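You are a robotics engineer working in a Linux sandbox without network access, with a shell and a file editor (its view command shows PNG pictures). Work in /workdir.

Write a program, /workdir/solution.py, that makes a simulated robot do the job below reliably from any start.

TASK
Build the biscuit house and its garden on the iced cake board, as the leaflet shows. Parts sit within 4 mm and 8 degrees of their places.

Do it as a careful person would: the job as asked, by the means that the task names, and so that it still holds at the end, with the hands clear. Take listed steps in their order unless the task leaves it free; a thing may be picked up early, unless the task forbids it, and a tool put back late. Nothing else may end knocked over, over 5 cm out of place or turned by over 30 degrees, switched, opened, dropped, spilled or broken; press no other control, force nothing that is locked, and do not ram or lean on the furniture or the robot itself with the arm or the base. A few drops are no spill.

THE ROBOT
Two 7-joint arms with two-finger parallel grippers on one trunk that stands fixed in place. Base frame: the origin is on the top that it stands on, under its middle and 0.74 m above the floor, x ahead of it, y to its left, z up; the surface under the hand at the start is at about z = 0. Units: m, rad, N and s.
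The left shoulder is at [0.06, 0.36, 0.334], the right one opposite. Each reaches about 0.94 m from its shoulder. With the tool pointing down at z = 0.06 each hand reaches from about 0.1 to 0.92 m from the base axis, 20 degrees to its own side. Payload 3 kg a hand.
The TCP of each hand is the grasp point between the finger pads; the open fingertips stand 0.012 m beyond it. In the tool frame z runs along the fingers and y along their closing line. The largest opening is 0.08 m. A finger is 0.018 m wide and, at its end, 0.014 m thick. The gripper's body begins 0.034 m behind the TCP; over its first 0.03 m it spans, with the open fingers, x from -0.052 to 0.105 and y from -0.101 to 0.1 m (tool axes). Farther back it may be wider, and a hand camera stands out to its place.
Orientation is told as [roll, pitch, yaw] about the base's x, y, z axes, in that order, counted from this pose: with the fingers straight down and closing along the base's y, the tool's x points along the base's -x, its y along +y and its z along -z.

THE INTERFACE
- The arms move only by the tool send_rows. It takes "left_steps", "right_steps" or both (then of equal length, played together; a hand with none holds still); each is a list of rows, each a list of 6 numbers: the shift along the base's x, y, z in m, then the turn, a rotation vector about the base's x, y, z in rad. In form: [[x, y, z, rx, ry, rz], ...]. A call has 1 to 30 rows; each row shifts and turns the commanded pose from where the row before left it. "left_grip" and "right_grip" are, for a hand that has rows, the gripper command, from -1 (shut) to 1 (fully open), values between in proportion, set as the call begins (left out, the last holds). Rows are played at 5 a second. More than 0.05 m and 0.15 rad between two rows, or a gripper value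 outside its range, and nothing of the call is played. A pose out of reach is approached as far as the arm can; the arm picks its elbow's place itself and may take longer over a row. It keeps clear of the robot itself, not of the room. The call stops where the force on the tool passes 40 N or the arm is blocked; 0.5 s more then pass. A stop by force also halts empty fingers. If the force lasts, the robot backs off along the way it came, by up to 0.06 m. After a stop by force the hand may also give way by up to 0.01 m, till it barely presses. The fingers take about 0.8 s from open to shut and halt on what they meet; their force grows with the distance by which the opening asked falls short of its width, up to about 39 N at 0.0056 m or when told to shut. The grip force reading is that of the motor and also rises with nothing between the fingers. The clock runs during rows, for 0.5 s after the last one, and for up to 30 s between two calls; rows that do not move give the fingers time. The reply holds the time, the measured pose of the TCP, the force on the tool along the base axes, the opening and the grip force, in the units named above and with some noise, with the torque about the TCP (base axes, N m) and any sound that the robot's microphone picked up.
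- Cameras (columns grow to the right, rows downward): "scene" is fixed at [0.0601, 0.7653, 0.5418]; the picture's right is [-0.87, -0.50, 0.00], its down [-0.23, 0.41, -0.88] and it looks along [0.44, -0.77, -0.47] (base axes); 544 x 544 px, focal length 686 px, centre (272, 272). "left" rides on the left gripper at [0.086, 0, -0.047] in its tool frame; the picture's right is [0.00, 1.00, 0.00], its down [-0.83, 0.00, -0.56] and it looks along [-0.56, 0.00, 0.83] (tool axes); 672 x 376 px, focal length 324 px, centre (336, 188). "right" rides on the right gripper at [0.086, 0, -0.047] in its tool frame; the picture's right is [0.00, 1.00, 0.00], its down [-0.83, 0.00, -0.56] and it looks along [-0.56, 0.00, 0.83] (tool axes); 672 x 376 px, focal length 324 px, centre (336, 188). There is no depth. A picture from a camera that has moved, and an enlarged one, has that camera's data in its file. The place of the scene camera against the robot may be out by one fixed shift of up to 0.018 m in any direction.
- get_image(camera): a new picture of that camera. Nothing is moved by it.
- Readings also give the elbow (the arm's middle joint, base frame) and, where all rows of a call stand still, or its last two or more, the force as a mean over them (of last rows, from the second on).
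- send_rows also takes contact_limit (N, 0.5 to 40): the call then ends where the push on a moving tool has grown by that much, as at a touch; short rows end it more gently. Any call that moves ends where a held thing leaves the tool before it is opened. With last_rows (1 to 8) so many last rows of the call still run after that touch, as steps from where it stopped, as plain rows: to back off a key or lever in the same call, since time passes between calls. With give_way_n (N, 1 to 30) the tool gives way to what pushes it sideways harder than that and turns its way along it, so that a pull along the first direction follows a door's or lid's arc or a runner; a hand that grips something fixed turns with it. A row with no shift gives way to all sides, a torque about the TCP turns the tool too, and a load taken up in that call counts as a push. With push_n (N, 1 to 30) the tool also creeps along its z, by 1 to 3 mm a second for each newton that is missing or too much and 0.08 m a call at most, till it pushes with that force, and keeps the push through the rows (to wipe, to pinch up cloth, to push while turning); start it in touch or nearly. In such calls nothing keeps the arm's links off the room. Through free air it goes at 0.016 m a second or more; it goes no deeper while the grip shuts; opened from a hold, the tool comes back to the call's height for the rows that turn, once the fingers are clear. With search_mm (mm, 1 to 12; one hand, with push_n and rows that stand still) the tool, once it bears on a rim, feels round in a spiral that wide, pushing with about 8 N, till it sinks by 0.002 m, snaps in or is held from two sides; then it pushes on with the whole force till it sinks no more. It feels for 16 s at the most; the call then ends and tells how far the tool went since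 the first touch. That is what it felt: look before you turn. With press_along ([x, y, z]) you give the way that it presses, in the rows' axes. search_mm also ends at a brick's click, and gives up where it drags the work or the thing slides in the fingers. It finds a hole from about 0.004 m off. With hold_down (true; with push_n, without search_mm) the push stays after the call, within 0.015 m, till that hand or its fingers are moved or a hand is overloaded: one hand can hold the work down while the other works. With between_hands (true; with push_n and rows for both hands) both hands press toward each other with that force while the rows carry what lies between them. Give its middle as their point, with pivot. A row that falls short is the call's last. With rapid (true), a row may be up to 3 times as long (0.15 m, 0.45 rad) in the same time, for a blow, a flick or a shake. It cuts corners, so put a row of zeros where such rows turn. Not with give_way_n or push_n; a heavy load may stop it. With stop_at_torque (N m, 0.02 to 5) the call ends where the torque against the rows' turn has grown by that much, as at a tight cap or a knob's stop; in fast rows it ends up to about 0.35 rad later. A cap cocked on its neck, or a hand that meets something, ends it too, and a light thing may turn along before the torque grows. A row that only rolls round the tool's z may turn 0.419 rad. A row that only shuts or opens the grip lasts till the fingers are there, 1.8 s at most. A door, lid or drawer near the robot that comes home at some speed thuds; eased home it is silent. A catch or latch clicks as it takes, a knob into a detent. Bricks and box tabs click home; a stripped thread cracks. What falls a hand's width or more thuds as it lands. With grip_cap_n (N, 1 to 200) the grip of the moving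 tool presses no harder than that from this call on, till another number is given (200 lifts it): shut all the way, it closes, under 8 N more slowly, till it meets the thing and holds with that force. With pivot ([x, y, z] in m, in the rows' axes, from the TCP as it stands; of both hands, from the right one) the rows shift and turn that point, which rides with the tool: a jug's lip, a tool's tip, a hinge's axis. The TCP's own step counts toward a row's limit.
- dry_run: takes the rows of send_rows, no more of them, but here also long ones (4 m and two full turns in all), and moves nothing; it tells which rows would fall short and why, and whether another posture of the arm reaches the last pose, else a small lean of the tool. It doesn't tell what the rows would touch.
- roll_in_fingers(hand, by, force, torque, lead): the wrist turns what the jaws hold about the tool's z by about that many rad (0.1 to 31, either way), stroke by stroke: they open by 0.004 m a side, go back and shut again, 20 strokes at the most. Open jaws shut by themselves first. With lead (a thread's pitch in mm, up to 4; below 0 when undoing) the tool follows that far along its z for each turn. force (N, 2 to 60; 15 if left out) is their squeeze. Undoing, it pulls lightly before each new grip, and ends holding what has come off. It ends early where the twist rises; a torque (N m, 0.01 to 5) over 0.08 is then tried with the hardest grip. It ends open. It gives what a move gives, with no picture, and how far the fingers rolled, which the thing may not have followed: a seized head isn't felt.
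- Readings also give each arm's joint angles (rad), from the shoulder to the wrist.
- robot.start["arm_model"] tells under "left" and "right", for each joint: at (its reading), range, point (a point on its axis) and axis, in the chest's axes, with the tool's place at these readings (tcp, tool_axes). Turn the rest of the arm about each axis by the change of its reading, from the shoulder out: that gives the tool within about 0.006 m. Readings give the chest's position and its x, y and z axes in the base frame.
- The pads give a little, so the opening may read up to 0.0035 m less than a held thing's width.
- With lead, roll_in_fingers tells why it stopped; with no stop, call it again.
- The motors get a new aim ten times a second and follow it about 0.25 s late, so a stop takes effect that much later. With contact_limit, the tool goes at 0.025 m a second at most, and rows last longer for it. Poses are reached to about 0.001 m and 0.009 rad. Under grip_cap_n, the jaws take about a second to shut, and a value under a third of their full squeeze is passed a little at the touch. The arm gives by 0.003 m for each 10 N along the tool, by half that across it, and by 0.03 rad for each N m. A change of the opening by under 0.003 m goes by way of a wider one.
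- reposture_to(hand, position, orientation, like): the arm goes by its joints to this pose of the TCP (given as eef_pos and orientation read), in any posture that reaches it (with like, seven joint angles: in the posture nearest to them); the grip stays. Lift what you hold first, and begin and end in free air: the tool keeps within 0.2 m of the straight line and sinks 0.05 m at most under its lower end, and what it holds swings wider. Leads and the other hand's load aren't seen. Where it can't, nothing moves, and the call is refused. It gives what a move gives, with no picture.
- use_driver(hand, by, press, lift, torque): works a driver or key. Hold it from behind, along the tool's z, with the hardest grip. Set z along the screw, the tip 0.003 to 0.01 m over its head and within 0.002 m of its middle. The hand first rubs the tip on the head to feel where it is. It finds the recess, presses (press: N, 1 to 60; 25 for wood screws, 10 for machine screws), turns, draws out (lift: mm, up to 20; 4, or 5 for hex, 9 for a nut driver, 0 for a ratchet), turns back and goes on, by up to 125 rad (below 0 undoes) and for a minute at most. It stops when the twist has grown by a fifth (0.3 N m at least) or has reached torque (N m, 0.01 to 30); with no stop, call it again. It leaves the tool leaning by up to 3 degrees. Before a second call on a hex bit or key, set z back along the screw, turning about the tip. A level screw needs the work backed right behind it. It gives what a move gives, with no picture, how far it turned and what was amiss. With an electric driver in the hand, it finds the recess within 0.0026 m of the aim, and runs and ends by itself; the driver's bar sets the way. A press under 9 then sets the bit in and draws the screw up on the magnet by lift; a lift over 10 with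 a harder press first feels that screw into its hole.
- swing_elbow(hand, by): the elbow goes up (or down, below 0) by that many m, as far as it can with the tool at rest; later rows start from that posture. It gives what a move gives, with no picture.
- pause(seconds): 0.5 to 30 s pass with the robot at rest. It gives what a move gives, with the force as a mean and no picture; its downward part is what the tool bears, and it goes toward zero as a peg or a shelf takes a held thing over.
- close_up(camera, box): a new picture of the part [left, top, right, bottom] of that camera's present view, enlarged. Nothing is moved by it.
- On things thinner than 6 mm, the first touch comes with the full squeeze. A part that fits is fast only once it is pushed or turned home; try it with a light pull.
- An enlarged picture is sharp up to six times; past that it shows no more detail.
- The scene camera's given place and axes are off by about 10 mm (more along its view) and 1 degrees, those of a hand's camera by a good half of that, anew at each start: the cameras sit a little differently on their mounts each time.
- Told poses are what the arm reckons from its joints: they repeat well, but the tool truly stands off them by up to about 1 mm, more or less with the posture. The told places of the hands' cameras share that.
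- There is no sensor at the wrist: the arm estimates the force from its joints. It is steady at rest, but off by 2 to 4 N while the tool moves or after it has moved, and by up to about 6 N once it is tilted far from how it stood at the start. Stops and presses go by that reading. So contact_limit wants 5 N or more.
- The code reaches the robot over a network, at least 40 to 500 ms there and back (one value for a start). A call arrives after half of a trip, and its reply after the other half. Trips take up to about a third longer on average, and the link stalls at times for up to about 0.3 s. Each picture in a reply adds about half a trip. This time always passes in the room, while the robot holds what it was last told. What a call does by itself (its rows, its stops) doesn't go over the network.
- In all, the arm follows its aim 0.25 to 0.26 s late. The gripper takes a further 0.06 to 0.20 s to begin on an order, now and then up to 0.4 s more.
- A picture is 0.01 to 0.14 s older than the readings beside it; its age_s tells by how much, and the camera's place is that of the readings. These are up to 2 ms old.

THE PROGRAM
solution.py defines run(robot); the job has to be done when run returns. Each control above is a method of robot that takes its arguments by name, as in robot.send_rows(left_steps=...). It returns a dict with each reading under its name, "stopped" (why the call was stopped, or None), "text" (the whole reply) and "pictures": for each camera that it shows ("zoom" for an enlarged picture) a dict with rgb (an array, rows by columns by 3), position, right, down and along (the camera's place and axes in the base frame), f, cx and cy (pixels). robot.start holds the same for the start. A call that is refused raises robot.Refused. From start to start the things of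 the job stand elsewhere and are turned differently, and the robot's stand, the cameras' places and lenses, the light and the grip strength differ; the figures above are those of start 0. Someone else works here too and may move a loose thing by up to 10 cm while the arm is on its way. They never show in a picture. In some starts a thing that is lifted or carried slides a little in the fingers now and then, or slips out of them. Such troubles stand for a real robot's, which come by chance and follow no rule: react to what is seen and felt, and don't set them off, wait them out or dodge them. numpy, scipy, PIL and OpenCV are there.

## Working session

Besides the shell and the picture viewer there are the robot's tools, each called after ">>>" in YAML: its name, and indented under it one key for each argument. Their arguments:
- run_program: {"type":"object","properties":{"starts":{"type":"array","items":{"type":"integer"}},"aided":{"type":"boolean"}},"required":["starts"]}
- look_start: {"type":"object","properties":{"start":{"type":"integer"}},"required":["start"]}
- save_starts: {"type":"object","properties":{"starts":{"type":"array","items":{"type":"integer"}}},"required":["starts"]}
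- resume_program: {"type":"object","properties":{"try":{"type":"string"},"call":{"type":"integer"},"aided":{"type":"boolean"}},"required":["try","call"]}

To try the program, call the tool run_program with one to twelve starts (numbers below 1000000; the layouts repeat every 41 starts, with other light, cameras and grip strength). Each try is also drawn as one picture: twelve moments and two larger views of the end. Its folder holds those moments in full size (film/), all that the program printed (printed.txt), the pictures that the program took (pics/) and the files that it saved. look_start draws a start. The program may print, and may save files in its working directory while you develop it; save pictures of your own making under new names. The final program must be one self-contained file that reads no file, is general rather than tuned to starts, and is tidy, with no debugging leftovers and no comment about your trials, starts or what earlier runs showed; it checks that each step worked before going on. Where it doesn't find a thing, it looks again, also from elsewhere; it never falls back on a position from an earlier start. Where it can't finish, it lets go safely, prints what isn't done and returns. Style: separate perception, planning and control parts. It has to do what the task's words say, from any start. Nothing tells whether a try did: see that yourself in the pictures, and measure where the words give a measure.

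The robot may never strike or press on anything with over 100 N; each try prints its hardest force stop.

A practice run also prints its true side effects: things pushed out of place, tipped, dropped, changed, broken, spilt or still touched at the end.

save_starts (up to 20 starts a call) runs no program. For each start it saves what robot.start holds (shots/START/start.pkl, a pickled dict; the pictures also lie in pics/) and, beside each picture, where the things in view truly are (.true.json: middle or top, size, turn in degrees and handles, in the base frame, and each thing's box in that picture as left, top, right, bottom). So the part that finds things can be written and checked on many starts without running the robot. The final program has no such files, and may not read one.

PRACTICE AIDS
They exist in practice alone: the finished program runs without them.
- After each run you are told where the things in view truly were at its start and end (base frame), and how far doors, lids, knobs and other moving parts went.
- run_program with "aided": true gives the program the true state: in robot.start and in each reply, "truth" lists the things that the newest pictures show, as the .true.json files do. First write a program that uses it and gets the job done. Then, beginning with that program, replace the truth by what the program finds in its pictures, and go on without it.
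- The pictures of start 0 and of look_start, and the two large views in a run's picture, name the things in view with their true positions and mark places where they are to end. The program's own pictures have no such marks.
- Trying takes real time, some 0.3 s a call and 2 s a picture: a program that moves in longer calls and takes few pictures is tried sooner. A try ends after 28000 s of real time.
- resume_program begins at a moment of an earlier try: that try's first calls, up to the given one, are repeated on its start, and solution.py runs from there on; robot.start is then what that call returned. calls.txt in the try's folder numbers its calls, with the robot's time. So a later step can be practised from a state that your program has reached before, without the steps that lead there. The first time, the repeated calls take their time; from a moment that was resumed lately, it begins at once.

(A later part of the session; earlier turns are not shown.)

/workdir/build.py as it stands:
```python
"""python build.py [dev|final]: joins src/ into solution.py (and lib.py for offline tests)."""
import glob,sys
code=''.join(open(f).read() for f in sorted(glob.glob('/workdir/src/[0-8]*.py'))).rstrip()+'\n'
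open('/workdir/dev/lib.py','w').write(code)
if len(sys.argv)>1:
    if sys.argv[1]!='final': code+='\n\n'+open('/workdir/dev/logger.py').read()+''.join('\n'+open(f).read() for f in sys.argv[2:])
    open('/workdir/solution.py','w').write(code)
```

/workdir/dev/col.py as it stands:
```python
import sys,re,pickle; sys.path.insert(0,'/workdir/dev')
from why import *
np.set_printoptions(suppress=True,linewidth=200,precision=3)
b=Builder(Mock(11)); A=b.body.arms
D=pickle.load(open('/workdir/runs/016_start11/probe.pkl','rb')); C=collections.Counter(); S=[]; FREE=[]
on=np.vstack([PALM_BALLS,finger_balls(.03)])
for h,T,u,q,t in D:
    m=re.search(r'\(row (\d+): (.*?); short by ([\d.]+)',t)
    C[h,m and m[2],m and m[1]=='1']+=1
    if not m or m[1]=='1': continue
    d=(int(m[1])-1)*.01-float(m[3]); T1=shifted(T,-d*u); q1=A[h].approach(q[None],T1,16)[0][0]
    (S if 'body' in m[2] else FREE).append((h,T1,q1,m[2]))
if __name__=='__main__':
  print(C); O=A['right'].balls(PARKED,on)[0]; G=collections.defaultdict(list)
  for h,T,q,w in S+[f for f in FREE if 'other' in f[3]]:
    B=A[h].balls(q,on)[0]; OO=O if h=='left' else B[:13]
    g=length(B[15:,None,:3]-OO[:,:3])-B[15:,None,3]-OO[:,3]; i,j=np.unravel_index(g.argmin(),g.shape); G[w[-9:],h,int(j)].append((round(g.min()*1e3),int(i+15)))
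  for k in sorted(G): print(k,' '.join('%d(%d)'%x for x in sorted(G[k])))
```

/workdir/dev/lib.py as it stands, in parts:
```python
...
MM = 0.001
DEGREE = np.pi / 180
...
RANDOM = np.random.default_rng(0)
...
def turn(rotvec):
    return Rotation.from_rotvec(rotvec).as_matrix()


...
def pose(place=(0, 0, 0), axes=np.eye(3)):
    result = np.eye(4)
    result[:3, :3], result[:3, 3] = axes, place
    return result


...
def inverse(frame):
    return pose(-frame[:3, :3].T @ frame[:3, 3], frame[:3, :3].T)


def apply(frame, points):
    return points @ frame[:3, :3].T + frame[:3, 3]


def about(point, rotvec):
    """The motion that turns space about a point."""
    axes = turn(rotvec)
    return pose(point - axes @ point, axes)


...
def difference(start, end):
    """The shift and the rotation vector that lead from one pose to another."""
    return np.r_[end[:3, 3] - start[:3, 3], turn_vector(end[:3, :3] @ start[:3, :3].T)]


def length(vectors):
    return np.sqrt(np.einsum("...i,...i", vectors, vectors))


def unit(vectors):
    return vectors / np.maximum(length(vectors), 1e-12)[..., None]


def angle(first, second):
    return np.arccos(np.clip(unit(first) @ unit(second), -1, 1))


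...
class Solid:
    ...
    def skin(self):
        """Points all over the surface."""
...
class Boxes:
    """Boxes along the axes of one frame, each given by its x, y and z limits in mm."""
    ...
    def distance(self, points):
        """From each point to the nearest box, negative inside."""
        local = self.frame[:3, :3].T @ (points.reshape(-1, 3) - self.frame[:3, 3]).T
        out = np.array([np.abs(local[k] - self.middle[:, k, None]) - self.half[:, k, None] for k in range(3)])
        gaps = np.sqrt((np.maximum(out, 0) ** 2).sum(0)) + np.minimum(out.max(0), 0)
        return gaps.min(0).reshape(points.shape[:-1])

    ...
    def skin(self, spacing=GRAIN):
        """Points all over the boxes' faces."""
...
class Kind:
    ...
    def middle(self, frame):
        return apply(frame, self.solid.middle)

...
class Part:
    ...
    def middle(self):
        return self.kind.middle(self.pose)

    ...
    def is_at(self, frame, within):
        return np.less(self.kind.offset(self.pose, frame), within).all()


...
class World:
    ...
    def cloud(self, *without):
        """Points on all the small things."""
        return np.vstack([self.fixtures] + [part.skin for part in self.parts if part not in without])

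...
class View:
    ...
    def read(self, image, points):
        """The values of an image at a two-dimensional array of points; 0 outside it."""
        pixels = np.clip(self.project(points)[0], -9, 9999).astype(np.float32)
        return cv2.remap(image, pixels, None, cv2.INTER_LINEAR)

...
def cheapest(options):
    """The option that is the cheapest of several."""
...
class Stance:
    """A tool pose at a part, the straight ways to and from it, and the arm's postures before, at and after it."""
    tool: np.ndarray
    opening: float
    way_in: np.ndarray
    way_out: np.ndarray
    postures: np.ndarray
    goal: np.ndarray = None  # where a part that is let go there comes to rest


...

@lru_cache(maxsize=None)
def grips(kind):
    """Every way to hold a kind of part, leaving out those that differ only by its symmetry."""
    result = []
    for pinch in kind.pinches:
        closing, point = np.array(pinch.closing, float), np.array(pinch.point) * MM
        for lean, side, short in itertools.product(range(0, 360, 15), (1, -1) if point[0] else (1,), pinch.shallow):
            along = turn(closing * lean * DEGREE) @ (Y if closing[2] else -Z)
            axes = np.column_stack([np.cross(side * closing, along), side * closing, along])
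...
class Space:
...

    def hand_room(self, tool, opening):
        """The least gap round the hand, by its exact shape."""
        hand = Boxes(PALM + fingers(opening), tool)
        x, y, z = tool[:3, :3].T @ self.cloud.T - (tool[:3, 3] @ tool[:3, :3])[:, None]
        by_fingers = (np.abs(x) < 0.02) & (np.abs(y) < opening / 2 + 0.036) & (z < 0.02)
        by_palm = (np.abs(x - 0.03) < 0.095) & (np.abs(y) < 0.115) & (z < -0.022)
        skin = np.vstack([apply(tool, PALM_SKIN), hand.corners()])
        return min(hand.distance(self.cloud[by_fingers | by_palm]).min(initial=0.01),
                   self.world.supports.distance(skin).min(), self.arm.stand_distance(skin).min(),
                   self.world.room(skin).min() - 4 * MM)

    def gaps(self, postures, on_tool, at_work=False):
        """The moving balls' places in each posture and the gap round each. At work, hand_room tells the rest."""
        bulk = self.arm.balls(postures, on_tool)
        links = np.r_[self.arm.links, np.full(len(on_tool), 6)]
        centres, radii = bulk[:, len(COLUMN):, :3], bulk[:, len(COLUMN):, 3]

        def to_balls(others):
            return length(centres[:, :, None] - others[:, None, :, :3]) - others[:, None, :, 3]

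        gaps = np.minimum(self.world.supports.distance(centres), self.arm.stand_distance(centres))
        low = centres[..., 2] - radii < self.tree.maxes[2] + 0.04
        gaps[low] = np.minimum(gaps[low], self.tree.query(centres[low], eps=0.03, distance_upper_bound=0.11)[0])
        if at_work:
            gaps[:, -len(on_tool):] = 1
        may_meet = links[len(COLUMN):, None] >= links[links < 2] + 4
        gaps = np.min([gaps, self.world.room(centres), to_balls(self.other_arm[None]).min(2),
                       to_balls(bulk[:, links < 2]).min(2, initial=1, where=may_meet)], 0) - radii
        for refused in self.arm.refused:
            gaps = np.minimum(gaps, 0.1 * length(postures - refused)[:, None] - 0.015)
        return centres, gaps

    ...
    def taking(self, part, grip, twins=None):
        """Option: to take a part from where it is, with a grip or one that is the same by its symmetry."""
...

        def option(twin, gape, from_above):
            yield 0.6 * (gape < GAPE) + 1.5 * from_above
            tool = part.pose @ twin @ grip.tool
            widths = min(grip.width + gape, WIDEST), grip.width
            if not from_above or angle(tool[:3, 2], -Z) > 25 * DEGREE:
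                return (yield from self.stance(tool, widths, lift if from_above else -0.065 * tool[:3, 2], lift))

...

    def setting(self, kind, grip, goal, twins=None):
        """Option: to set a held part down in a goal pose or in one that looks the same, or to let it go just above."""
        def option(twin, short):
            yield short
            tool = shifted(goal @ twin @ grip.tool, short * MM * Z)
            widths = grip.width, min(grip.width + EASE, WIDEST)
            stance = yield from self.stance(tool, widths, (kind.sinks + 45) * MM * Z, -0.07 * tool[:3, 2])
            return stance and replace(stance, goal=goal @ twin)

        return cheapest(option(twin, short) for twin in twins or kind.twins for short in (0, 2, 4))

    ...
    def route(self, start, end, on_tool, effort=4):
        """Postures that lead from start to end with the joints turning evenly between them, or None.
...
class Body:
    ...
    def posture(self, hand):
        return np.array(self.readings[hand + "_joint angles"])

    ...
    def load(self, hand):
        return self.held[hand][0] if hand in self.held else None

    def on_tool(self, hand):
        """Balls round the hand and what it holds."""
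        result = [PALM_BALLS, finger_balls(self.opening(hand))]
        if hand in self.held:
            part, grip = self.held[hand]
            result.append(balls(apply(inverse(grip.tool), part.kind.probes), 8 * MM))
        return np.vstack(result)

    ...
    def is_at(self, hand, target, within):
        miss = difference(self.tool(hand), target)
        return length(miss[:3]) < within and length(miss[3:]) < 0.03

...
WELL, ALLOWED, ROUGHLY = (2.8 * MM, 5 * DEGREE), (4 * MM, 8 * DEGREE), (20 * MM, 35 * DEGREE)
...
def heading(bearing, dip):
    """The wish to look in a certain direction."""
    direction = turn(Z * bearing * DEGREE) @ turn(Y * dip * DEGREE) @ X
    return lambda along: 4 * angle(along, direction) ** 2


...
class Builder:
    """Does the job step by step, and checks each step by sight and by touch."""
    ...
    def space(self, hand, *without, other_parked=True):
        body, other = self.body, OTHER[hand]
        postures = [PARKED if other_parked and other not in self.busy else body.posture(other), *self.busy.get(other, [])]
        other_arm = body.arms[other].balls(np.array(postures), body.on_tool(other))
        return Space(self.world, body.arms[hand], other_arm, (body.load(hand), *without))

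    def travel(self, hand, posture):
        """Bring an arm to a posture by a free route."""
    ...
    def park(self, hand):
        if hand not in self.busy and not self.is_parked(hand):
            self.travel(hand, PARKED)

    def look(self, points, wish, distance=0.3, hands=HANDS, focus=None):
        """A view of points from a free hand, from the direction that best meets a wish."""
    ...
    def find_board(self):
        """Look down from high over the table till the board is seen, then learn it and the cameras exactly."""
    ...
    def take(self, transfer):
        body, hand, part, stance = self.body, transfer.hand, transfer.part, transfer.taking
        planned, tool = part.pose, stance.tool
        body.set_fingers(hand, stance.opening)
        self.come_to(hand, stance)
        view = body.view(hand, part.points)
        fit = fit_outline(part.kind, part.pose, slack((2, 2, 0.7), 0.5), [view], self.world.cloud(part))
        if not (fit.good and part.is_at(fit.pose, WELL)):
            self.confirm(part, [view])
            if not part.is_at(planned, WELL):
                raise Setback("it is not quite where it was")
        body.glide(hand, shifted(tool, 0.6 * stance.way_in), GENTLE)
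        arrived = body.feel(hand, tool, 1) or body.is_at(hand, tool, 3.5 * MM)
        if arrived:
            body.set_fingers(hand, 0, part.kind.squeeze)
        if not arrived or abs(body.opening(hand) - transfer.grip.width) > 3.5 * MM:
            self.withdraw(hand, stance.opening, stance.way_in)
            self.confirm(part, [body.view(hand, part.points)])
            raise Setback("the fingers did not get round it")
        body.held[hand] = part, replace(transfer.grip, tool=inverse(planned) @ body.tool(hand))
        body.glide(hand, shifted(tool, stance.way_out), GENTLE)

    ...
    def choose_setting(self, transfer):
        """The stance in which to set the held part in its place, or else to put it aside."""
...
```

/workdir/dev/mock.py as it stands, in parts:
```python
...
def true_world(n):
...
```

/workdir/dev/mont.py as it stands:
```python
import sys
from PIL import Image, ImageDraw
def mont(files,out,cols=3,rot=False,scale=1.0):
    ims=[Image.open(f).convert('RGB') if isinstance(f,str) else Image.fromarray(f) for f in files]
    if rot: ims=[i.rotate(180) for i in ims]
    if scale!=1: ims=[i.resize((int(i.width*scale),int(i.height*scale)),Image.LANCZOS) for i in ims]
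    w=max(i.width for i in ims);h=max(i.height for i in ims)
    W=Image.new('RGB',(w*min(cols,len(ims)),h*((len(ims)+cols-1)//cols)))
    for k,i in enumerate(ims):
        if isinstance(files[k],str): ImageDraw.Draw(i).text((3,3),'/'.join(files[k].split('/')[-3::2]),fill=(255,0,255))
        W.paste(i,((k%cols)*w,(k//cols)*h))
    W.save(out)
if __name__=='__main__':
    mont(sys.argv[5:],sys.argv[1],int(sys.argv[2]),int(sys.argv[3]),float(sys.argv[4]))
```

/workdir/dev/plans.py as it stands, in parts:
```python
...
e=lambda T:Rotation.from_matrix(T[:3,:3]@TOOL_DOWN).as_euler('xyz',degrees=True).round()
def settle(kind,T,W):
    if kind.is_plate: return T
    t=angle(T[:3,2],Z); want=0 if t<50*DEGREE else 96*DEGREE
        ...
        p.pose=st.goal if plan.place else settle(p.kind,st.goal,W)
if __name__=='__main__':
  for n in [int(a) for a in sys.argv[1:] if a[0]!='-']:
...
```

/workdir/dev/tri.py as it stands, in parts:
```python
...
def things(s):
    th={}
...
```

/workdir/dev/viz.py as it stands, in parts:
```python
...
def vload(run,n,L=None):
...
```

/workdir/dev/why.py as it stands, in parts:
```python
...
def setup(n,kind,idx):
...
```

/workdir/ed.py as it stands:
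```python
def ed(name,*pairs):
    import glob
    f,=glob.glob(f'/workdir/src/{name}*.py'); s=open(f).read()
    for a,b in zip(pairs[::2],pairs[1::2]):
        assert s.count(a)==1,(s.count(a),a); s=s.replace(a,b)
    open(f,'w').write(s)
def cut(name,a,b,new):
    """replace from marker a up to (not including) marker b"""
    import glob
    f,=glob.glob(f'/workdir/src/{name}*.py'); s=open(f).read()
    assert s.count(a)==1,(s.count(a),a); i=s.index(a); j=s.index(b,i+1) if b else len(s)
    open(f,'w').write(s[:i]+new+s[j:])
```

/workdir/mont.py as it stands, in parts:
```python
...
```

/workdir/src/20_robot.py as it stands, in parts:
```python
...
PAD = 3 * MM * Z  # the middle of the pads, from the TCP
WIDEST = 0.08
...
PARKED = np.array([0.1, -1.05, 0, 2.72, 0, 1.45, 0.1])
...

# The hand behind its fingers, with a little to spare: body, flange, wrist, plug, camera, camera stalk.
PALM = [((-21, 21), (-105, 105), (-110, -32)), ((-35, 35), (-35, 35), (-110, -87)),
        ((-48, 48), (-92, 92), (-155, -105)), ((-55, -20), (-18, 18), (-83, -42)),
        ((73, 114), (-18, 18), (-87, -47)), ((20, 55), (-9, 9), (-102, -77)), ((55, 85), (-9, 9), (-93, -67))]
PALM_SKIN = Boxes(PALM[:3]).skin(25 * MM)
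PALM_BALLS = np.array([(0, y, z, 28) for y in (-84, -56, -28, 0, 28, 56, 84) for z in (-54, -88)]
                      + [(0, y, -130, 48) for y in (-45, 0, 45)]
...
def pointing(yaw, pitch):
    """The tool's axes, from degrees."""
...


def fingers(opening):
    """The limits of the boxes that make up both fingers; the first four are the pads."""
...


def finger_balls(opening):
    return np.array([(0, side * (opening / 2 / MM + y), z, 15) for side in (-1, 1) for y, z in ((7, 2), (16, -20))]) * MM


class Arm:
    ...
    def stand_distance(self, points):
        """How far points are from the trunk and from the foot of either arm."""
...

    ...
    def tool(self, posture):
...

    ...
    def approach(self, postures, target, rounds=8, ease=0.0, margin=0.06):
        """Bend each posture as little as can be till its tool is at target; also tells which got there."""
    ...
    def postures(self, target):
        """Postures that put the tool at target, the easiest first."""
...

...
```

```bash
cd /workdir && (python dev/plans.py $(seq 0 40) > /tmp/plans.txt 2>&1 &) ; cat > /tmp/r.py <<'E'
import sys; sys.path.insert(0,'/workdir/dev')
from col import *
names='body flange wrist plug cam stalk1 stalk2'.split()+['fing']*10; sk=[Boxes([b]).skin(.003) for b in PALM+fingers(.03)]; G=collections.defaultdict(list)
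for h,T,q,w in S:
    if q[3]>2.95: continue
    g=np.array([A[h].stand_distance(apply(T,s)).min() for s in sk])*1e3; gg=g+np.array([8,0,8,8,0,0,0]+[0]*10); i=gg.argmin(); P=apply(T,sk[i]); j=A[h].stand_distance(P).argmin()
    G[names[i]].append((round(g[i],1),tuple((sk[i][j]*1e3).round().astype(int).tolist()),round(P[j,2]*1e3)))
for k,v in G.items():
    print(k,len(v),np.percentile([x[0] for x in v],[0,10,50,90,100]))
    if k in('plug','body','fing'): print(sorted(v))
E
python /tmp/r.py; python - <<'E'
import sys; sys.path.insert(0,'/workdir/dev')
from mock import *
for n in range(41):
    for t in tri.things(n):
        if 'gum' in t['name'] or 'chim' in t['name']:
            r=length(np.array(t['centre'][:2])-(.06,-.36))
            if r<.175: print(n,t['name'],t['centre'],t['tilt'],round(r,3))
E
```

```text
plug 39 [-11.2   -7.26  -3.5   -1.8   -1.5 ]
[(np.float64(-11.2), (-55, -18, -42), 153), (np.float64(-9.2), (-38, 15, -42), 156), (np.float64(-9.2), (-35, -4, -42), 156), (np.float64(-9.1), (-40, -18, -42), 156), (np.float64(-6.8), (-55, -10, -42), 153), (np.float64(-6.4), (-55, 18, -42), 151), (np.float64(-4.6), (-55, -7, -42), 92), (np.float64(-4.5), (-55, -18, -42), 150), (np.float64(-4.3), (-55, -18, -42), 73), (np.float64(-4.3), (-55, -18, -42), 106), (np.float64(-4.1), (-55, -10, -42), 105), (np.float64(-3.8), (-55, -18, -42), 140), (np.float64(-3.8), (-55, 18, -42), 74), (np.float64(-3.8), (-55, 18, -42), 91), (np.float64(-3.6), (-55, -18, -42), 104), (np.float64(-3.5), (-55, -18, -42), 133), (np.float64(-3.5), (-55, -18, -42), 137), (np.float64(-3.5), (-55, -18, -42), 140), (np.float64(-3.5), (-55, 7, -42), 125), (np.float64(-3.5), (-55, 12, -42), 124), (np.float64(-3.3), (-55, -7, -42), 78), (np.float64(-3.3), (-55, 18, -42), 99), (np.float64(-3.1),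 (-55, -18, -42), 104), (np.float64(-3.1), (-55, -15, -42), 81), (np.float64(-3.0), (-55, -4, -42), 85), (np.float64(-3.0), (-55, 7, -42), 140), (np.float64(-3.0), (-55, 18, -42), 91), (np.float64(-2.8), (-55, -18, -42), 139), (np.float64(-2.7), (-55, -18, -42), 84), (np.float64(-2.7), (-55, 18, -42), 123), (np.float64(-2.6), (-55, 18, -42), 119), (np.float64(-2.5), (-55, -4, -42), 103), (np.float64(-2.5), (-55, 18, -42), 101), (np.float64(-1.9), (-55, -18, -42), 120), (np.float64(-1.8), (-55, -18, -42), 134), (np.float64(-1.8), (-55, 4, -42), 79), (np.float64(-1.8), (-55, 18, -42), 97), (np.float64(-1.6), (-55, 1, -42), 126), (np.float64(-1.5), (-55, -1, -42), 124)]
fing 36 [-6.9 -0.5  2.1  3.4  5.2]
[(np.float64(-6.9), (7, 30, 12), 23), (np.float64(-5.5), (-9, 30, 10), 21), (np.float64(-2.4), (-9, -18, 10), 22), (np.float64(-0.9), (-9, 15, 10), 29), (np.float64(-0.1), (7, -30, 12), 106), (np.float64(0.4), (7, -30, 12), 102), (np.float64(0.7), (7, -30, 12), 104), (np.float64(0.9), (-9, -30, 10), 117), (np.float64(0.9), (-9, 30, 10), 107), (np.float64(0.9), (7, -30, 12), 55), (np.float64(1.0), (-9, -30, 10), 32), (np.float64(1.1), (9, -30, 10), 113), (np.float64(1.5), (9, 30, 10), 108), (np.float64(1.7), (-9, -30, 10), 42), (np.float64(1.8), (-9, 30, 10), 102), (np.float64(1.8), (9, 30, 10), 106), (np.float64(1.9), (-9, -30, 10), 56), (np.float64(2.0), (-9, -30, 10), 41), (np.float64(2.2), (-9, 30, 10), 106), (np.float64(2.4), (-9, 30, 10), 59), (np.float64(2.4), (7, 30, 12), 99), (np.float64(2.5), (7, -30, 12), 32), (np.float64(2.5), (9, -30, 10), 104), (np.float64(2.6), (-9, 15, 10), 40), (np.float64(2.8), (-9, -30, 10), 103), (np.float64(2.9), (-9, 30, 10), 98), (np.float64(3.0), (7, -30, 12), 113), (np.float64(3.1), (-9, -27, 10), 41), (np.float64(3.1), (-9, 30, 10),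 42), (np.float64(3.2), (-9, -30, 10), 51), (np.float64(3.3), (-9, -30, 10), 43), (np.float64(3.4), (-9, -30, 10), 46), (np.float64(3.4), (-9, -30, 10), 89), (np.float64(3.4), (-9, -15, 10), 48), (np.float64(3.4), (-9, 15, 10), 44), (np.float64(5.2), (-9, -30, 10), 15)]
cam 53 [-16.2  -15.78 -12.8   -8.5   20.7 ]
body 97 [-14.6  -12.68 -10.4   -7.46  -3.9 ]
[(np.float64(-14.6), (21, -105, -32), 149), (np.float64(-13.7), (21, -105, -32), 143), (np.float64(-13.4), (18, -105, -32), 150), (np.float64(-13.4), (21, -105, -32), 81), (np.float64(-13.1), (21, -105, -32), 100), (np.float64(-13.0), (-21, -105, -32), 132), (np.float64(-13.0), (-21, -105, -32), 149), (np.float64(-13.0), (21, -105, -32), 150), (np.float64(-12.9), (21, -105, -32), 147), (np.float64(-12.8), (21, 105, -32), 101), (np.float64(-12.6), (21, -105, -32), 112), (np.float64(-12.5), (-21, -90, -32), 152), (np.float64(-12.5), (21, 105, -32), 113), (np.float64(-12.4), (-21, -105, -32), 130), (np.float64(-12.4), (-21, -105, -32), 146), (np.float64(-12.4), (21, -105, -32), 119), (np.float64(-12.2), (21, -78, -32), 152), (np.float64(-12.1), (21, 105, -32), 95), (np.float64(-12.0), (21, -105, -32), 105), (np.float64(-12.0), (21, 105, -32), 113), (np.float64(-11.8), (21, -105, -32), 116), (np.float64(-11.8), (21, -105, -32), 141), (np.float64(-11.8), (21, -105, -32), 153), (np.float64(-11.7), (-21, -105, -32), 137), (np.float64(-11.7), (-4, -75, -32), 153), (np.float64(-11.6), (21, -105, -32), 123), (np.float64(-11.5), (-21, -105, -32), 153), (np.float64(-11.5), (21, -75, -32), 153), (np.float64(-11.4), (-21, -105, -32), 137), (np.float64(-11.3), (-18, -84, -32), 154), (np.float64(-11.2), (-21, -105, -32), 146), (np.float64(-11.2), (1, -93, -32), 154), (np.float64(-11.2), (18, -105, -32), 153), (np.float64(-11.2), (21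, -105, -32), 123), (np.float64(-11.0), (21, -105, -32), 145), (np.float64(-11.0), (21, -105, -32), 154), (np.float64(-10.9), (21, -105, -32), 109), (np.float64(-10.8), (-21, -105, -32), 115), (np.float64(-10.8), (-21, -105, -32), 121), (np.float64(-10.8), (-21, -102, -32), 154), (np.float64(-10.8), (-21, -75, -32), 154), (np.float64(-10.8), (-10, -84, -32), 154), (np.float64(-10.8), (21, -105, -32), 102), (np.float64(-10.7), (21, -105, -32), 115), (np.float64(-10.7), (21, -105, -32), 152), (np.float64(-10.6), (-21, -105, -32), 93), (np.float64(-10.6), (-21, 102, -32), 154), (np.float64(-10.6), (21, 105, -32), 93), (np.float64(-10.4), (21, -105, -32), 135), (np.float64(-10.2), (21, -105, -32), 87), (np.float64(-10.1), (-21, -105, -32), 127), (np.float64(-10.1), (21, -105, -32), 119), (np.float64(-10.0), (-21, -105, -32), 80), (np.float64(-9.9), (21, -105, -32), 115), (np.float64(-9.7), (21, -105, -32), 132), (np.float64(-9.7), (21, -105, -32), 139), (np.float64(-9.6), (-21, -105, -32), 110), (np.float64(-9.6), (-21, 90, -32), 153), (np.float64(-9.6), (21, -99, -32), 155), (np.float64(-9.5), (-21, -105, -32), 91), (np.float64(-9.5), (-21, -105, -32), 109), (np.float64(-9.4), (-21, -105, -32), 118), (np.float64(-9.4), (15, -105, -32), 115), (np.float64(-9.4), (21, -105, -32), 122), (np.float64(-9.2), (-13, -105, -32), 109), (np.float64(-9.2), (21, -78, -32), 156), (np.float64(-9.2), (21, -67, -32), 156), (np.float64(-9.2), (21, 105, -32), 80), (np.float64(-9.0), (18, -105, -32), 109), (np.float64(-9.0), (21, -105, -32), 113), (np.float64(-8.9), (-21, -105, -32), 87), (np.float64(-8.9), (21, -105, -32), 134), (np.float64(-8.8), (-21, -105, -32), 85), (np.float64(-8.8), (21, -105, -32), 99), (np.float64(-8.8), (21, -105, -32), 133), (np.float64(-8.7), (-21, -75, -32), 156),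 (np.float64(-8.5), (-21, -105, -32), 125), (np.float64(-8.4), (-21, -105, -32), 108), (np.float64(-8.4), (-21, -105, -32), 117), (np.float64(-8.4), (-21, -105, -32), 124), (np.float64(-8.3), (-21, -105, -32), 109), (np.float64(-8.2), (4, -105, -32), 138), (np.float64(-8.2), (21, -105, -32), 129), (np.float64(-7.9), (-21, -105, -32), 138), (np.float64(-7.6), (15, -105, -32), 144), (np.float64(-7.5), (-21, -96, -32), 157), (np.float64(-7.5), (-21, 84, -32), 154), (np.float64(-7.4), (-21, -105, -32), 123), (np.float64(-7.2), (-21, -105, -32), 120), (np.float64(-7.2), (-21, -105, -32), 148), (np.float64(-5.9), (-21, -105, -32), 134), (np.float64(-5.6), (-21, 105, -32), 134), (np.float64(-5.5), (7, -105, -32), 79), (np.float64(-5.1), (-13, -105, -32), 93), (np.float64(-4.9), (-21, -102, -32), 144), (np.float64(-4.6), (-21, 99, -32), 130), (np.float64(-3.9), (-21, 105, -32), 97)]
wrist 1 [-16.1 -16.1 -16.1 -16.1 -16.1]
1 yellow gumdrop [0.181, -0.377, 0.01] 0 0.122
5 biscuit chimney [0.094, -0.238, 0.021] 0 0.127
7 biscuit chimney [0.192, -0.266, 0.021] 0 0.162
8 purple gumdrop [0.2, -0.277, 0.01] 0 0.163
11 orange gumdrop [0.19, -0.336, 0.009] 122 0.132
13 biscuit chimney [0.166, -0.236, 0.021] 0 0.163
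14 biscuit chimney [0.197, -0.411, 0.021] 0 0.146
14 yellow gumdrop [0.187, -0.254, 0.01] 0 0.165
15 yellow gumdrop [0.183, -0.303, 0.01] 0 0.136
19 biscuit chimney [0.151, -0.268, 0.021] 0 0.129
20 purple gumdrop [0.181, -0.277, 0.01] 0 0.147
21 biscuit chimney [0.183, -0.26, 0.021] 0 0.159
22 biscuit chimney [0.211, -0.363, 0.025] 17 0.151
22 yellow gumdrop [0.171, -0.294, 0.01] 0 0.129
23 biscuit chimney [0.142, -0.226, 0.021] 0 0.157
26 purple gumdrop [0.182, -0.236, 0.01] 0 0.174
30 orange gumdrop [0.145, -0.262, 0.01] 0 0.13
32 biscuit chimney [0.192, -0.406, 0.021] 0 0.14
33 biscuit chimney [0.16, -0.227, 0.021] 0 0.166
36 purple gumdrop [0.163, -0.224, 0.01] 0 0.171
37 biscuit chimney [0.157, -0.23, 0.021] 0 0.162
37 purple gumdrop [0.181, -0.234, 0.01] 180 0.175
40 biscuit chimney [0.183, -0.29, 0.021] 0 0.142
```

```bash
cd /workdir && cat > /tmp/probe.py <<'E'
def run(robot):
    import re,pickle
    b=Builder(robot); body=b.body; b.find_board(); b.world.parts=list(b.world.slots); D=[]
    b.park('left'); T=pose((0.36,-0.2,0.25),pointing(0,0)); b.travel('right',body.arms['right'].postures(T)[0]); T=body.tool('right'); b.busy={'right':[]}
    pickle.dump(T,open('tool.pkl','wb'))
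    pts=apply(T,np.array([(-60,0,10),(115,0,-90),(115,0,-40),(-60,0,-80)])*MM)
    for bd in ((-90,10),(-60,10),(-120,10),(-30,10)):
        try: b.look(pts,lambda a:20*heading(*bd)(a),0.3,['left'],pts)
        except Setback as e: print(e)
    b.busy={}; b.park('left'); b.park('right'); h='left'
    T=pose((0.3,-0.15,0.2),pointing(0,10)); b.travel(h,body.arms[h].postures(T)[0]); T0=body.tool(h); arm=body.arms[h]; n=0
    while n<260:
        bear=RANDOM.uniform(10,60); u=turn(Z*bear*DEGREE)@X; near=RANDOM.random()<.5
        lean=RANDOM.uniform(30,70) if near else -RANDOM.uniform(10,40)
        T=pose(np.array([0.06,-0.36,0.015])+0.25*u,pointing(bear+RANDOM.uniform(-45,45)-180*(not near),lean))
        q=body.posture(h)[None]; d=difference(T0,T); ok=True
        for s in np.linspace(0,1,8)[1:]:
            q,g=arm.approach(q,pose(T0[:3,3]+s*d[:3],turn(s*d[3:])@T0[:3,:3])); ok&=g[0]
        if not ok: continue
        n+=1; r=robot.dry_run(**{h+'_steps':[d.tolist()]+[(-0.01*np.r_[u,0,0,0]).tolist()]*16}); D.append((h,T,u,q[0],r['text']))
    pickle.dump(D,open('probe.pkl','wb'))
E
python build.py dev /tmp/probe.py
```

```text
(no output)
```

>>> run_program:
  starts: [1]
  aided: true

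```text
start 1: the program ran to its end; ended at 115 s after 312 calls; force stops 0; side effects: none; picture: runs/017_start1/film.png
truly, at the start (base frame, m): biscuit wall middle [0.24, 0.285, 0.039], turned -90.0 degrees; biscuit roof middle [0.332, 0.285, 0.045], turned -90.0 degrees; biscuit gable middle [0.424, 0.285, 0.06], turned -90.0 degrees; biscuit fence middle [0.36, -0.24, 0.027], turned -90.0 degrees; short tree half middle [0.415, -0.24, 0.034], turned -90.0 degrees; tall tree half middle [0.47, -0.24, 0.048], turned -90.0 degrees; biscuit wall middle [0.286, 0.285, 0.039], turned -90.0 degrees; biscuit roof middle [0.378, 0.285, 0.045], turned -90.0 degrees; biscuit gable middle [0.47, 0.285, 0.06], turned -90.0 degrees; biscuit fence middle [0.36, -0.345, 0.027], turned -90.0 degrees; short tree half middle [0.415, -0.345, 0.034], turned -90.0 degrees; tall tree half middle [0.47, -0.345, 0.048], turned -90.0 degrees; biscuit door middle [0.305, -0.24, 0.032], turned -90.0 degrees; biscuit chimney middle [0.278, -0.443, 0.021], turned -91.0 degrees; yellow gumdrop middle [0.181, -0.377, 0.01], turned 38.0 degrees; purple gumdrop middle [0.168, -0.126, 0.01], turned 170.0 degrees
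truly, at the end (base frame, m): biscuit wall middle [0.24, 0.285, 0.039], turned -90.0 degrees; biscuit roof middle [0.332, 0.285, 0.045], turned -90.0 degrees; biscuit gable middle [0.424, 0.285, 0.06], turned -90.0 degrees; biscuit fence middle [0.36, -0.24, 0.027], turned -90.0 degrees; short tree half middle [0.415, -0.24, 0.034], turned -90.0 degrees; tall tree half middle [0.47, -0.24, 0.048], turned -90.0 degrees; biscuit wall middle [0.286, 0.285, 0.039], turned -90.0 degrees; biscuit roof middle [0.378, 0.285, 0.045], turned -90.0 degrees; biscuit gable middle [0.47, 0.285, 0.06], turned -90.0 degrees; biscuit fence middle [0.36, -0.345, 0.027], turned -90.0 degrees; short tree half middle [0.415, -0.345, 0.034], turned -90.0 degrees; tall tree half middle [0.47, -0.345, 0.048], turned -90.0 degrees; biscuit door middle [0.305, -0.24, 0.032], turned -90.0 degrees; biscuit chimney middle [0.278, -0.443, 0.021], turned -91.0 degrees; yellow gumdrop middle [0.181, -0.377, 0.01], turned 38.0 degrees; purple gumdrop middle [0.168, -0.126, 0.01], turned 170.0 degrees
```

```bash
cd /workdir && cat /tmp/plans.txt | sed -E 's/ +/ /g' | cut -c1-150; cat dev/viz.py; grep view runs/017_start1/log.txt | tail -4
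```

```text
1 yellow gumdrop NO PLAN 26.7s [ 181. -377. -0.] [ 0. 0. 38.]
5 chimney NO PLAN 30.3s [ 94. -238. -0.] [ 0. 0. -80.]
7 yellow gumdrop right 17.4s [ 0.56 -0.24] [10. 0. 12.] take [ 0. -21. 8.] set [ -0. 45. -45.] ASIDE [ 0.278 -0.198 0.015] tilt 30
8 purple gumdrop right 40.4s [ 0.2 -0.28] [ 1. 0. 18.] take [ 0. -15. 180.] set [ 0. -15. 90.] ASIDE [ 0.175 0.185 -0. ] tilt 0
import numpy as np, cv2, sys
sys.path.insert(0,'/workdir'); sys.path.insert(0,'/workdir/dev')
from lib import *
from mont import mont
def draw(view, items, cloud=np.zeros((0,3)), k=2, reach=1.2e-3):
    im=cv2.resize(np.clip(view.rgb*1.25,0,255).astype('u1'),None,fx=k,fy=k,interpolation=cv2.INTER_CUBIC)
    for it in items:
        kind,frame=it[:2]
        p,o,d,f,t=borders(view,kind,frame,reach,it[2] if len(it)>2 else cloud)
        if not len(p): continue
        for u,ff,dd,tt in zip((view.project(p)[0]+.5)*k-.5,f,d,t):
            c=(0,255,255) if ff and abs(dd)<reach else (255,0,255) if tt else (0,0,255)
            cv2.circle(im,tuple(int(round(x)) for x in u),1,c,-1)
    return im
def show(ims,out='/tmp/a.png',cols=2,scale=1.0): mont(ims,out,cols,True,scale)
def fmt(T): return '%s %s'%((T[:3,3]*1e3).round(1),Rotation.from_matrix(T[:3,:3]).as_euler('xyz',degrees=True).round(1))
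def ff(f): return 'None' if f is None else '%s sup %.2f n %d rough %.2f doubt %.2f'%(fmt(f.pose),f.support,f.count,f.roughness,f.doubt*1e3)
import pickle,glob
KINDS={k.name:k for k,_ in PLACES}
def rec(run,n): return pickle.load(open(f'/workdir/runs/{run}/v{n:03d}.pkl','rb'))
import tri,functools
@functools.lru_cache
def start0():
    s=tri.start(0); s.pop('pictures'); return s
def mklens(d):
    a=Arm(start0(),d['hand']); a.offsets=d.get('offsets',np.zeros(7)); return Lens(a,d['mount'],d['gains'])
def lenses(run):
    L={}
    for f in sorted(glob.glob(f'/workdir/runs/{run}/v*.pkl'))[::-1]:
        d=pickle.load(open(f,'rb')); L.setdefault(d['hand'],mklens(d))
        if len(L)==2: return L
def vload(run,n,L=None):
    d=rec(run,n); p=d['picture']; p['rgb']=cv2.imdecode(p['rgb'],1)
    v=View(p,L[d['hand']] if L else mklens(d),d['q'],d['balls'].astype(float)); v.d=d; v.n=n; return v
def truths(run,ns):
    T={}
    for n in ns:
        for t in rec(run,n)['truth'] or []: T[t['name'],tuple(t['centre'])]=t
    return list(T.values())
[35 51s cpu4]   view 14 left f 762 eye [0.332 0.091 0.355] along [-0.   -0.98 -0.18]
[37 52s cpu5]   view 15 left f 805 eye [0.257 0.081 0.354] along [ 0.26 -0.95 -0.17]
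[40 56s cpu5]   view 16 left f 666 eye [0.478 0.052 0.355] along [-0.49 -0.85 -0.17]
[45 67s cpu5]   view 17 left f 1475 eye [-0.124  0.256  0.417] along [ 0.7  -0.7  -0.16]
```

```bash
cd /workdir && pkill -f plans.py; cat > /tmp/r.py <<'E'
import sys; sys.path.insert(0,'/workdir/dev')
from viz import *
T=pickle.load(open('/workdir/runs/017_start1/tool.pkl','rb')); v=vload('017_start1',14)
# rectify on the plane y=0 of the tool
k=5; xs=np.arange(-70,130,1/k); zs=np.arange(-115,20,1/k)
P=np.stack(np.broadcast_arrays(xs[None],0,zs[:,None]),-1)*MM
im=np.clip(255*(v.read(v.rgb,apply(T,P))/255)**.55,0,255).astype('u1').copy()
for x in range(-60,130,20): cv2.putText(im,str(x),((x+70)*k-8,12),0,.4,(0,0,255)); cv2.line(im,((x+70)*k,14),((x+70)*k,24),(0,0,255))
for z in range(-100,20,20): cv2.putText(im,str(z),(0,(z+115)*k+4),0,.4,(0,0,255))
for (x0,x1),_,(z0,z1) in PALM+fingers(.08): cv2.rectangle(im,(int((x0+70)*k),int((z0+115)*k)),(int((x1+70)*k),int((z1+115)*k)),(255,0,0))
v2=vload('017_start1',17); i2=cv2.resize(np.clip(255*(v2.rgb/255)**.55,0,255).astype('u1')[::-1,::-1],(500,280)); v3=vload('017_start1',15); i3=cv2.resize(np.clip(255*(v3.rgb/255)**.55,0,255).astype('u1')[::-1,::-1],(500,280))
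cv2.imwrite('/tmp/a.png',np.vstack([im,np.hstack([i2,i3])])[...,::-1])
E
python /tmp/r.py
```

```text
(no output)
```

View /tmp/a.png

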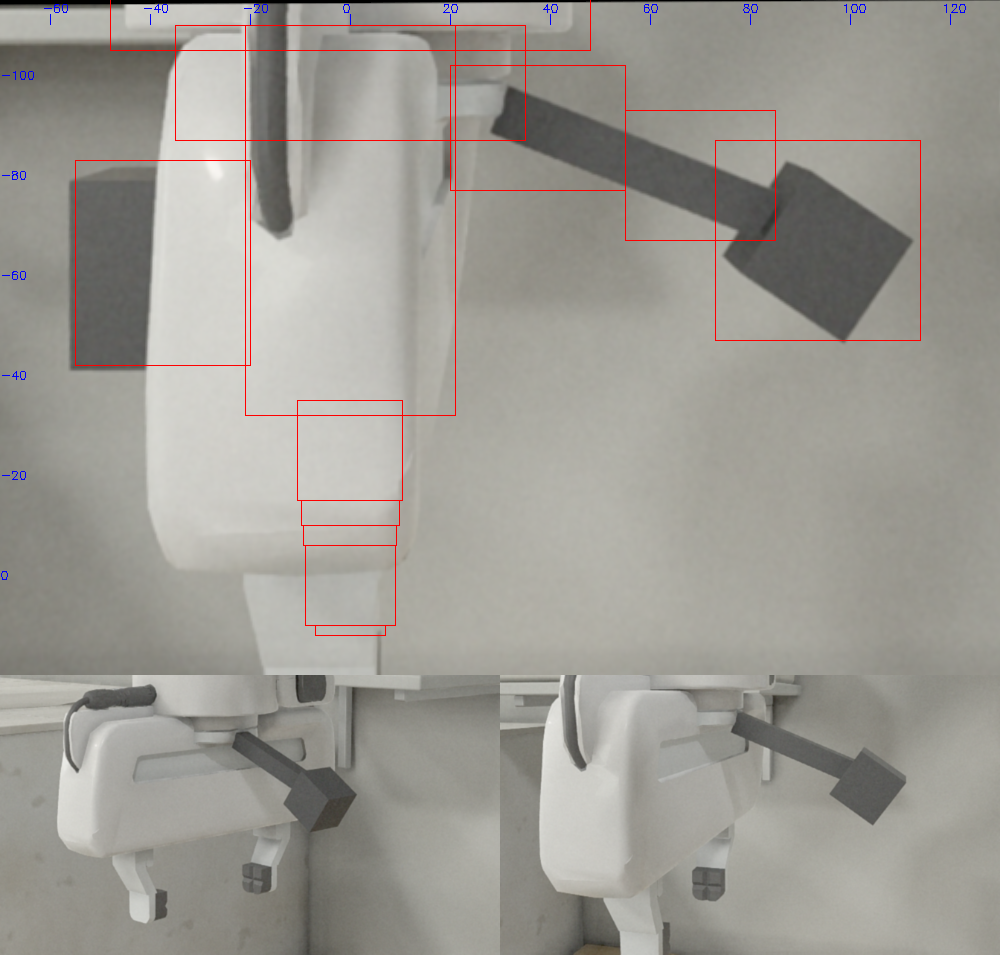

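```bash
cd /workdir && cat > /tmp/e.py <<'E'
from ed import *
cut('20','# The hand behind its fingers','PALM_BALLS = ','''# The hand behind its fingers: body, flange and wrist; plug; camera stalk; camera.
PALM = [((-21, 21), (-105, 105), (-110, -32)), ((-35, 35), (-35, 35), (-110, -87)), ((-48, 48), (-92, 92), (-155, -105)),
        ((-52.5, -20), (-17, 17), (-82, -43)),
        ((20, 55), (-9, 9), (-102, -77)), ((55, 85), (-9, 9), (-93, -67)),
        ((74, 97), (-16, 16), (-85, -49)), ((97, 103), (-16, 16), (-78, -52)), ((103, 110), (-16, 16), (-74, -61))]
PALM_SKIN = Boxes(PALM[:3]).skin(25 * MM)
''')
E
python - < /tmp/e.py && python build.py; sed -i "s#^D=pickle.load(open('/workdir/runs/016_start11/probe.pkl','rb'));#D=pickle.load(open('/workdir/runs/'+sys.argv[1]+'/probe.pkl','rb'));#" dev/col.py; cat > /tmp/r.py <<'E'
import sys; sys.path.insert(0,'/workdir/dev')
from col import *
w0=float(sys.argv[2])
names='body flange wrist plug stalk stalk cam cam cam'.split()+['fing']*10; sk=[Boxes([b]).skin(.003) for b in PALM+fingers(w0)]; G=collections.defaultdict(list)
for h,T,q,w in S:
    if q[3]>2.95: continue
    g=np.array([A[h].stand_distance(apply(T,s)).min() for s in sk])*1e3; gg=g+np.array([9,0,12]+[0]*16); i=gg.argmin(); P=apply(T,sk[i]); j=A[h].stand_distance(P).argmin()
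    if P[j,2]<.14: G[names[i]+('side' if i==0 and abs(sk[i][j,1])<.1 else '')].append((float(round(g[i],1)),int(P[j,2]*1e3)))
print(dict(C))
for k,v in G.items():
    print(k,len(v),np.percentile([x[0] for x in v],[0,10,25,50,75,90,100]))
E
python /tmp/r.py 016_start11 .03;python /tmp/r.py 017_start1 .08
```

```text
{('left', "the arm would meet the robot's body", False): 225, ('left', 'the arm would meet the other arm', False): 35, ('right', 'joint 4 at its end (1 is at the shoulder)', False): 60, ('right', "the arm would meet the robot's body", False): 65, ('right', 'joint 4, 7 at its end (1 is at the shoulder)', False): 3, ('right', 'joint 2, 4 at its end (1 is at the shoulder)', False): 12}
plug 41 [-2.  -1.5 -0.9 -0.5  0.2  0.9  2.4]
fing 21 [-6.9 -2.4  0.7  1.1  2.2  2.5  3.4]
cam 24 [-7.8   -6.4   -5.175 -4.35  -3.7   -3.15  -2.9  ]
body 62 [-13.4   -12.4   -11.125  -9.65   -8.575  -7.45   -3.9  ]
bodyside 1 [-4.6 -4.6 -4.6 -4.6 -4.6 -4.6 -4.6]
wrist 1 [-16.1 -16.1 -16.1 -16.1 -16.1 -16.1 -16.1]
{('left', "the arm would meet the robot's body", False): 257, ('left', None, None): 1, ('left', 'joint 5 at its end (1 is at the shoulder)', False): 2}
fing 77 [-30.   -25.74 -20.1  -12.1   -7.8   -4.18  -1.2 ]
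cam 81 [-8.4 -6.7 -6.  -4.4 -3.3 -2.3 -1.1]
plug 93 [-3.6  -2.58 -2.   -1.4  -0.5  -0.1   0.8 ]
wrist 6 [-17.7  -17.4  -16.75 -15.6  -13.1  -12.   -11.7 ]
```

```bash
cd /workdir && cat > /tmp/r.py <<'E'
import sys; sys.path.insert(0,'/workdir/dev')
from col import *
w0=float(sys.argv[2]); L=[]
sk=[Boxes([b]).skin(.003) for b in PALM]; fs=Boxes(fingers(w0)).skin(.003)
for h,T,q,w in S:
    if q[3]>2.95: continue
    g=np.array([A[h].stand_distance(apply(T,s)).min() for s in sk])*1e3+np.array([9,0,15,1,0,0,4,4,4]); P=apply(T,fs); d=A[h].stand_distance(P); j=d.argmin()
    u=unit((np.array([.06,-.36,0])-T[:3,3])*(1,1,0))@T[:3,:3]
    if g.min()>5 and d.min()<.02: L.append((round(d.min()*1e3),round(A[h].stand_distance(T[None,:3,3])[0]*1e3),round(g.min()),round(P[j,2]*1e3),round(np.degrees(np.arctan2(P[j,1]+.36,P[j,0]-.06))),u.round(1).tolist()))
print('finger gap, tcp gap, other gap, z, bearing, dir')
for l in sorted(L)[::2]: print(*l)
E
python /tmp/r.py 016_start11 .03;python /tmp/r.py 017_start1 .08
```

```text
finger gap, tcp gap, other gap, z, bearing, dir
0 31 5 106 7 [0.3, -0.8, 0.6]
1 23 8 117 73 [-0.7, -0.4, 0.5]
1 27 14 55 11 [0.5, -0.5, 0.7]
2 21 11 56 56 [-0.7, -0.3, 0.7]
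2 26 22 99 56 [0.6, 0.4, 0.7]
2 28 18 106 23 [0.6, 0.6, 0.6]
3 27 12 32 34 [0.6, -0.5, 0.7]
3 35 9 113 44 [0.3, -0.8, 0.5]
finger gap, tcp gap, other gap, z, bearing, dir
-30 3 6 17 70 [0.3, 0.6, 0.8]
-25 17 13 17 58 [0.3, 0.7, 0.7]
-12 29 6 13 26 [-0.6, 0.7, 0.5]
```

```bash
cd /workdir && grep -n "PALM_SKIN\|(74, 97)" src/*.py | cut -c1-150 && cat > /tmp/e.py <<'E'
from ed import *
ed('20','''PALM_SKIN = Boxes(PALM[:3]).skin(25 * MM)
''','',
'''def finger_balls(''','''@lru_cache(maxsize=None)
def hand_skin(opening):
    """Points all over the hand, and by how much its bulk is overstated at each."""
    rounded, sharp = Boxes(PALM[:3]).skin(30 * MM), Boxes(PALM[3:] + fingers(opening)).skin(30 * MM)
    return np.vstack([rounded, sharp]), np.repeat([5 * MM, 0], [len(rounded), len(sharp)])


def finger_balls(''')
cut('40','''    def hand_room(''','''    def gaps(''','''    def floor_room(self, tool, opening):
        """The least gaps between the hand and what lies under it, and the robot's stand."""
        skin, spare = hand_skin(opening)
        skin = apply(tool, skin)
        return self.world.supports.distance(skin).min(), (self.arm.stand_distance(skin) + spare).min()

    def hand_room(self, tool, opening):
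        """The least gap round the hand, by its exact shape; below zero it may be less than told."""
        room = min(*self.floor_room(tool, opening), self.world.room(apply(tool, hand_skin(opening)[0])).min() - 4 * MM)
        if room < 0:
            return room
        x, y, z = tool[:3, :3].T @ self.cloud.T - (tool[:3, 3] @ tool[:3, :3])[:, None]
        by_fingers = (np.abs(x) < 0.02) & (np.abs(y) < opening / 2 + 0.036) & (z < 0.02)
        by_palm = (np.abs(x - 0.03) < 0.095) & (np.abs(y) < 0.115) & (z < -0.022)
        return Boxes(PALM + fingers(opening), tool).distance(self.cloud[by_fingers | by_palm]).min(initial=min(room, 0.01))

    def past_stand(self, tool, opening):
        """Ease a hand that just meets the robot's stand past it: gives a twist about the vertical and a change of grip."""
        def changes(values):
            return about(apply(tool, PAD), values[0] * Z), about(PAD, values[1] * Y) @ pose(values[2] * X)

        def room(values):
            twist, change = changes(values)
            return min(*self.floor_room(twist @ tool @ change, opening), 3 * MM)

        limits, values = np.array([7 * DEGREE, 8 * DEGREE, 3.5 * MM]), np.zeros(3)
        if -0.02 < self.floor_room(tool, opening)[1] < 3 * MM and room(values) > -0.02:
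            for share in (0.5, 0.5, 0.25, 0.12):
                steps = np.array(list(itertools.product((0, -share, share), repeat=3))) * limits
                values = max(np.clip(values + steps, -limits, limits), key=room)
        return changes(values)

''')
cut('40','''        def option(twin, gape, from_above):''','''    def setting(''','''        def coming(tool, gape, from_above):
            yield 0.6 * (gape < GAPE) + 1.5 * from_above
            if not from_above or angle(tool[:3, 2], -Z) > 25 * DEGREE:
                widths = min(grip.width + gape, WIDEST), grip.width
                return (yield from self.stance(tool, widths, lift if from_above else -0.065 * tool[:3, 2], lift))

        def option(twin):
            tool = part.pose @ twin @ grip.tool
            twist, change = self.past_stand(tool, grip.width + GAPE)
            stance = yield from cheapest(coming(twist @ tool @ change, gape, from_above)
                                         for gape in (GAPE, EASE) for from_above in (False, True))
            return stance and replace(stance, goal=twist @ part.pose)

        return cheapest(map(option, twins or part.kind.twins))

''')
ed('40','''    goal: np.ndarray = None  # where a part that is let go there comes to rest''','''    goal: np.ndarray = None  # the part's pose once the fingers have shut on it, or let go of it''')
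ed('60','''tool=inverse(planned) @ body.tool(hand))''','''tool=inverse(stance.goal) @ body.tool(hand))''')
E
python - < /tmp/e.py && python build.py && cat > dev/loose.py <<'E'
"""plan only the loose parts of some layouts"""
import sys; sys.path.insert(0,'/workdir/dev')
from plans import *
from why import setup
def attempt(b,W,pl,tag):
    b.confirm=lambda *a:None; log=[]; t=time.time()
    for k in range(4):
        plan=b.plan(pl)
        if not plan: log.append('NOPLAN'); break
        q=plan.part; sp=b.space(plan.hand)
        if not sp.route(PARKED,plan.taking.postures[0],b.body.on_tool(plan.hand)): log.append('NOROUTE')
        g=replace(plan.grip,tool=inverse(plan.taking.goal)@plan.taking.tool); b.body.held[plan.hand]=q,g
        try: st=b.choose_setting(plan)
        except Setback as x: log.append(str(x)); break
        b.body.held.clear(); q.pose=st.goal; done=q.is_at(pl.pose,WELL)
        log.append('%s %s %s room %s%s'%(plan.hand[0],e(plan.taking.tool),(g.tool[:3,3]*1e3).round(),np.round(np.array(sp.floor_room(plan.taking.tool,plan.taking.opening))*1e3),'' if done else ' ASIDE%s %s;'%('!'*bool(plan.place),q.kind.name[:3])))
        if done: break
        q.pose=settle(q.kind,st.goal,W)
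    print(tag,'%.0fs'%(time.time()-t),*log,flush=True)
if __name__=='__main__':
  lim=float(sys.argv[1])
  for n in map(int,sys.argv[2:]):
    W=true_world(n)
    for p in W.parts:
        r=length(p.middle[:2]-(.06,-.36))
        if not p.kind.is_plate and (r<lim if lim>0 else r>=-lim):
            idx=[q.kind for q in W.places].index(p.kind); b,W1,p1=setup(n,p.kind,idx); attempt(b,W1,W1.places[idx],'%d %s r=%.0f'%(n,p.kind.name[:7],r*1e3))
E
(python dev/loose.py .17 $(seq 0 19) > /tmp/l1.txt 2>&1 &); timeout 500 python dev/loose.py .17 $(seq 20 40) > /tmp/l2.txt 2>&1; sleep 45; cat /tmp/l1.txt /tmp/l2.txt | sed -E 's/ +/ /g; s/\[ /[/g'
```

```text
src/20_robot.py:19:        ((74, 97), (-16, 16), (-85, -49)), ((97, 103), (-16, 16), (-78, -52)), ((103, 110), (-16, 16), (-74, -61))]
src/20_robot.py:20:PALM_SKIN = Boxes(PALM[:3]).skin(25 * MM)
src/40_plan.py:111:        skin = np.vstack([apply(tool, PALM_SKIN), hand.corners()])
1 yellow r=122 19s NOPLAN
5 chimney r=127 4s l [-0. -38. -84.] [-3. 0. 39.] room [17. 4.]
7 chimney r=162 1s l [0. 34. 8.] [0. 3. 40.] room [18. 3.]
8 purple r=163 2s l [0. -8. 180.] [-1. 0. 19.] room [4. 6.]
11 orange r=132 17s NOPLAN
13 chimney r=163 0s l [-0. -15. -112.] [1. -0. 41.] room [20. 17.]
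14 chimney r=146 3s NOROUTE l [0. 38. 28.] [0. 5. 38.] room [24. 3.]
14 yellow r=165 2s l [0. 23. -2.] [-3. -3. 18.] room [4. 3.]
15 yellow r=136 14s l [0. -23. -146.] [-2. -3. 16.] room [2. 2.] ASIDE yel; l [0. 15. -15.] [-2. -2. 19.] room [5. 30.]
19 chimney r=129 2s l [0. -30. -94.] [7. 0. 43.] room [29. 1.]
20 purple r=147 3s l [0. -19. -134.] [1. 0. 20.] room [3. 4.]
21 chimney r=159 1s l [-0. -15. -107.] [1. 0. 41.] room [17. 13.]
22 chimney r=151 4s r [-17. -8. 174.] [4. 0. 40.] room [21. 3.]
22 yellow r=129 13s l [0. -30. -130.] [-5. 0. 18.] room [1. 2.] ASIDE yel; l [-0. 15. 90.] [0. -3. 19.] room [5. 91.]
23 chimney r=157 0s l [0. -15. -91.] [1. 0. 41.] room [27. 11.]
30 orange r=130 9s l [0. -34. -110.] [1. 5. 18.] room [3. 7.]
32 chimney r=140 39s NOPLAN
33 chimney r=166 0s l [0. -15. -131.] [1. 0. 41.] room [27. 24.]
37 chimney r=162 1s l [0. -19. -81.] [-1. -0. 41.] room [26. 7.]
40 chimney r=142 0s l [-0. -23. -113.] [-0. 3. 40.] room [16. 5.]
```

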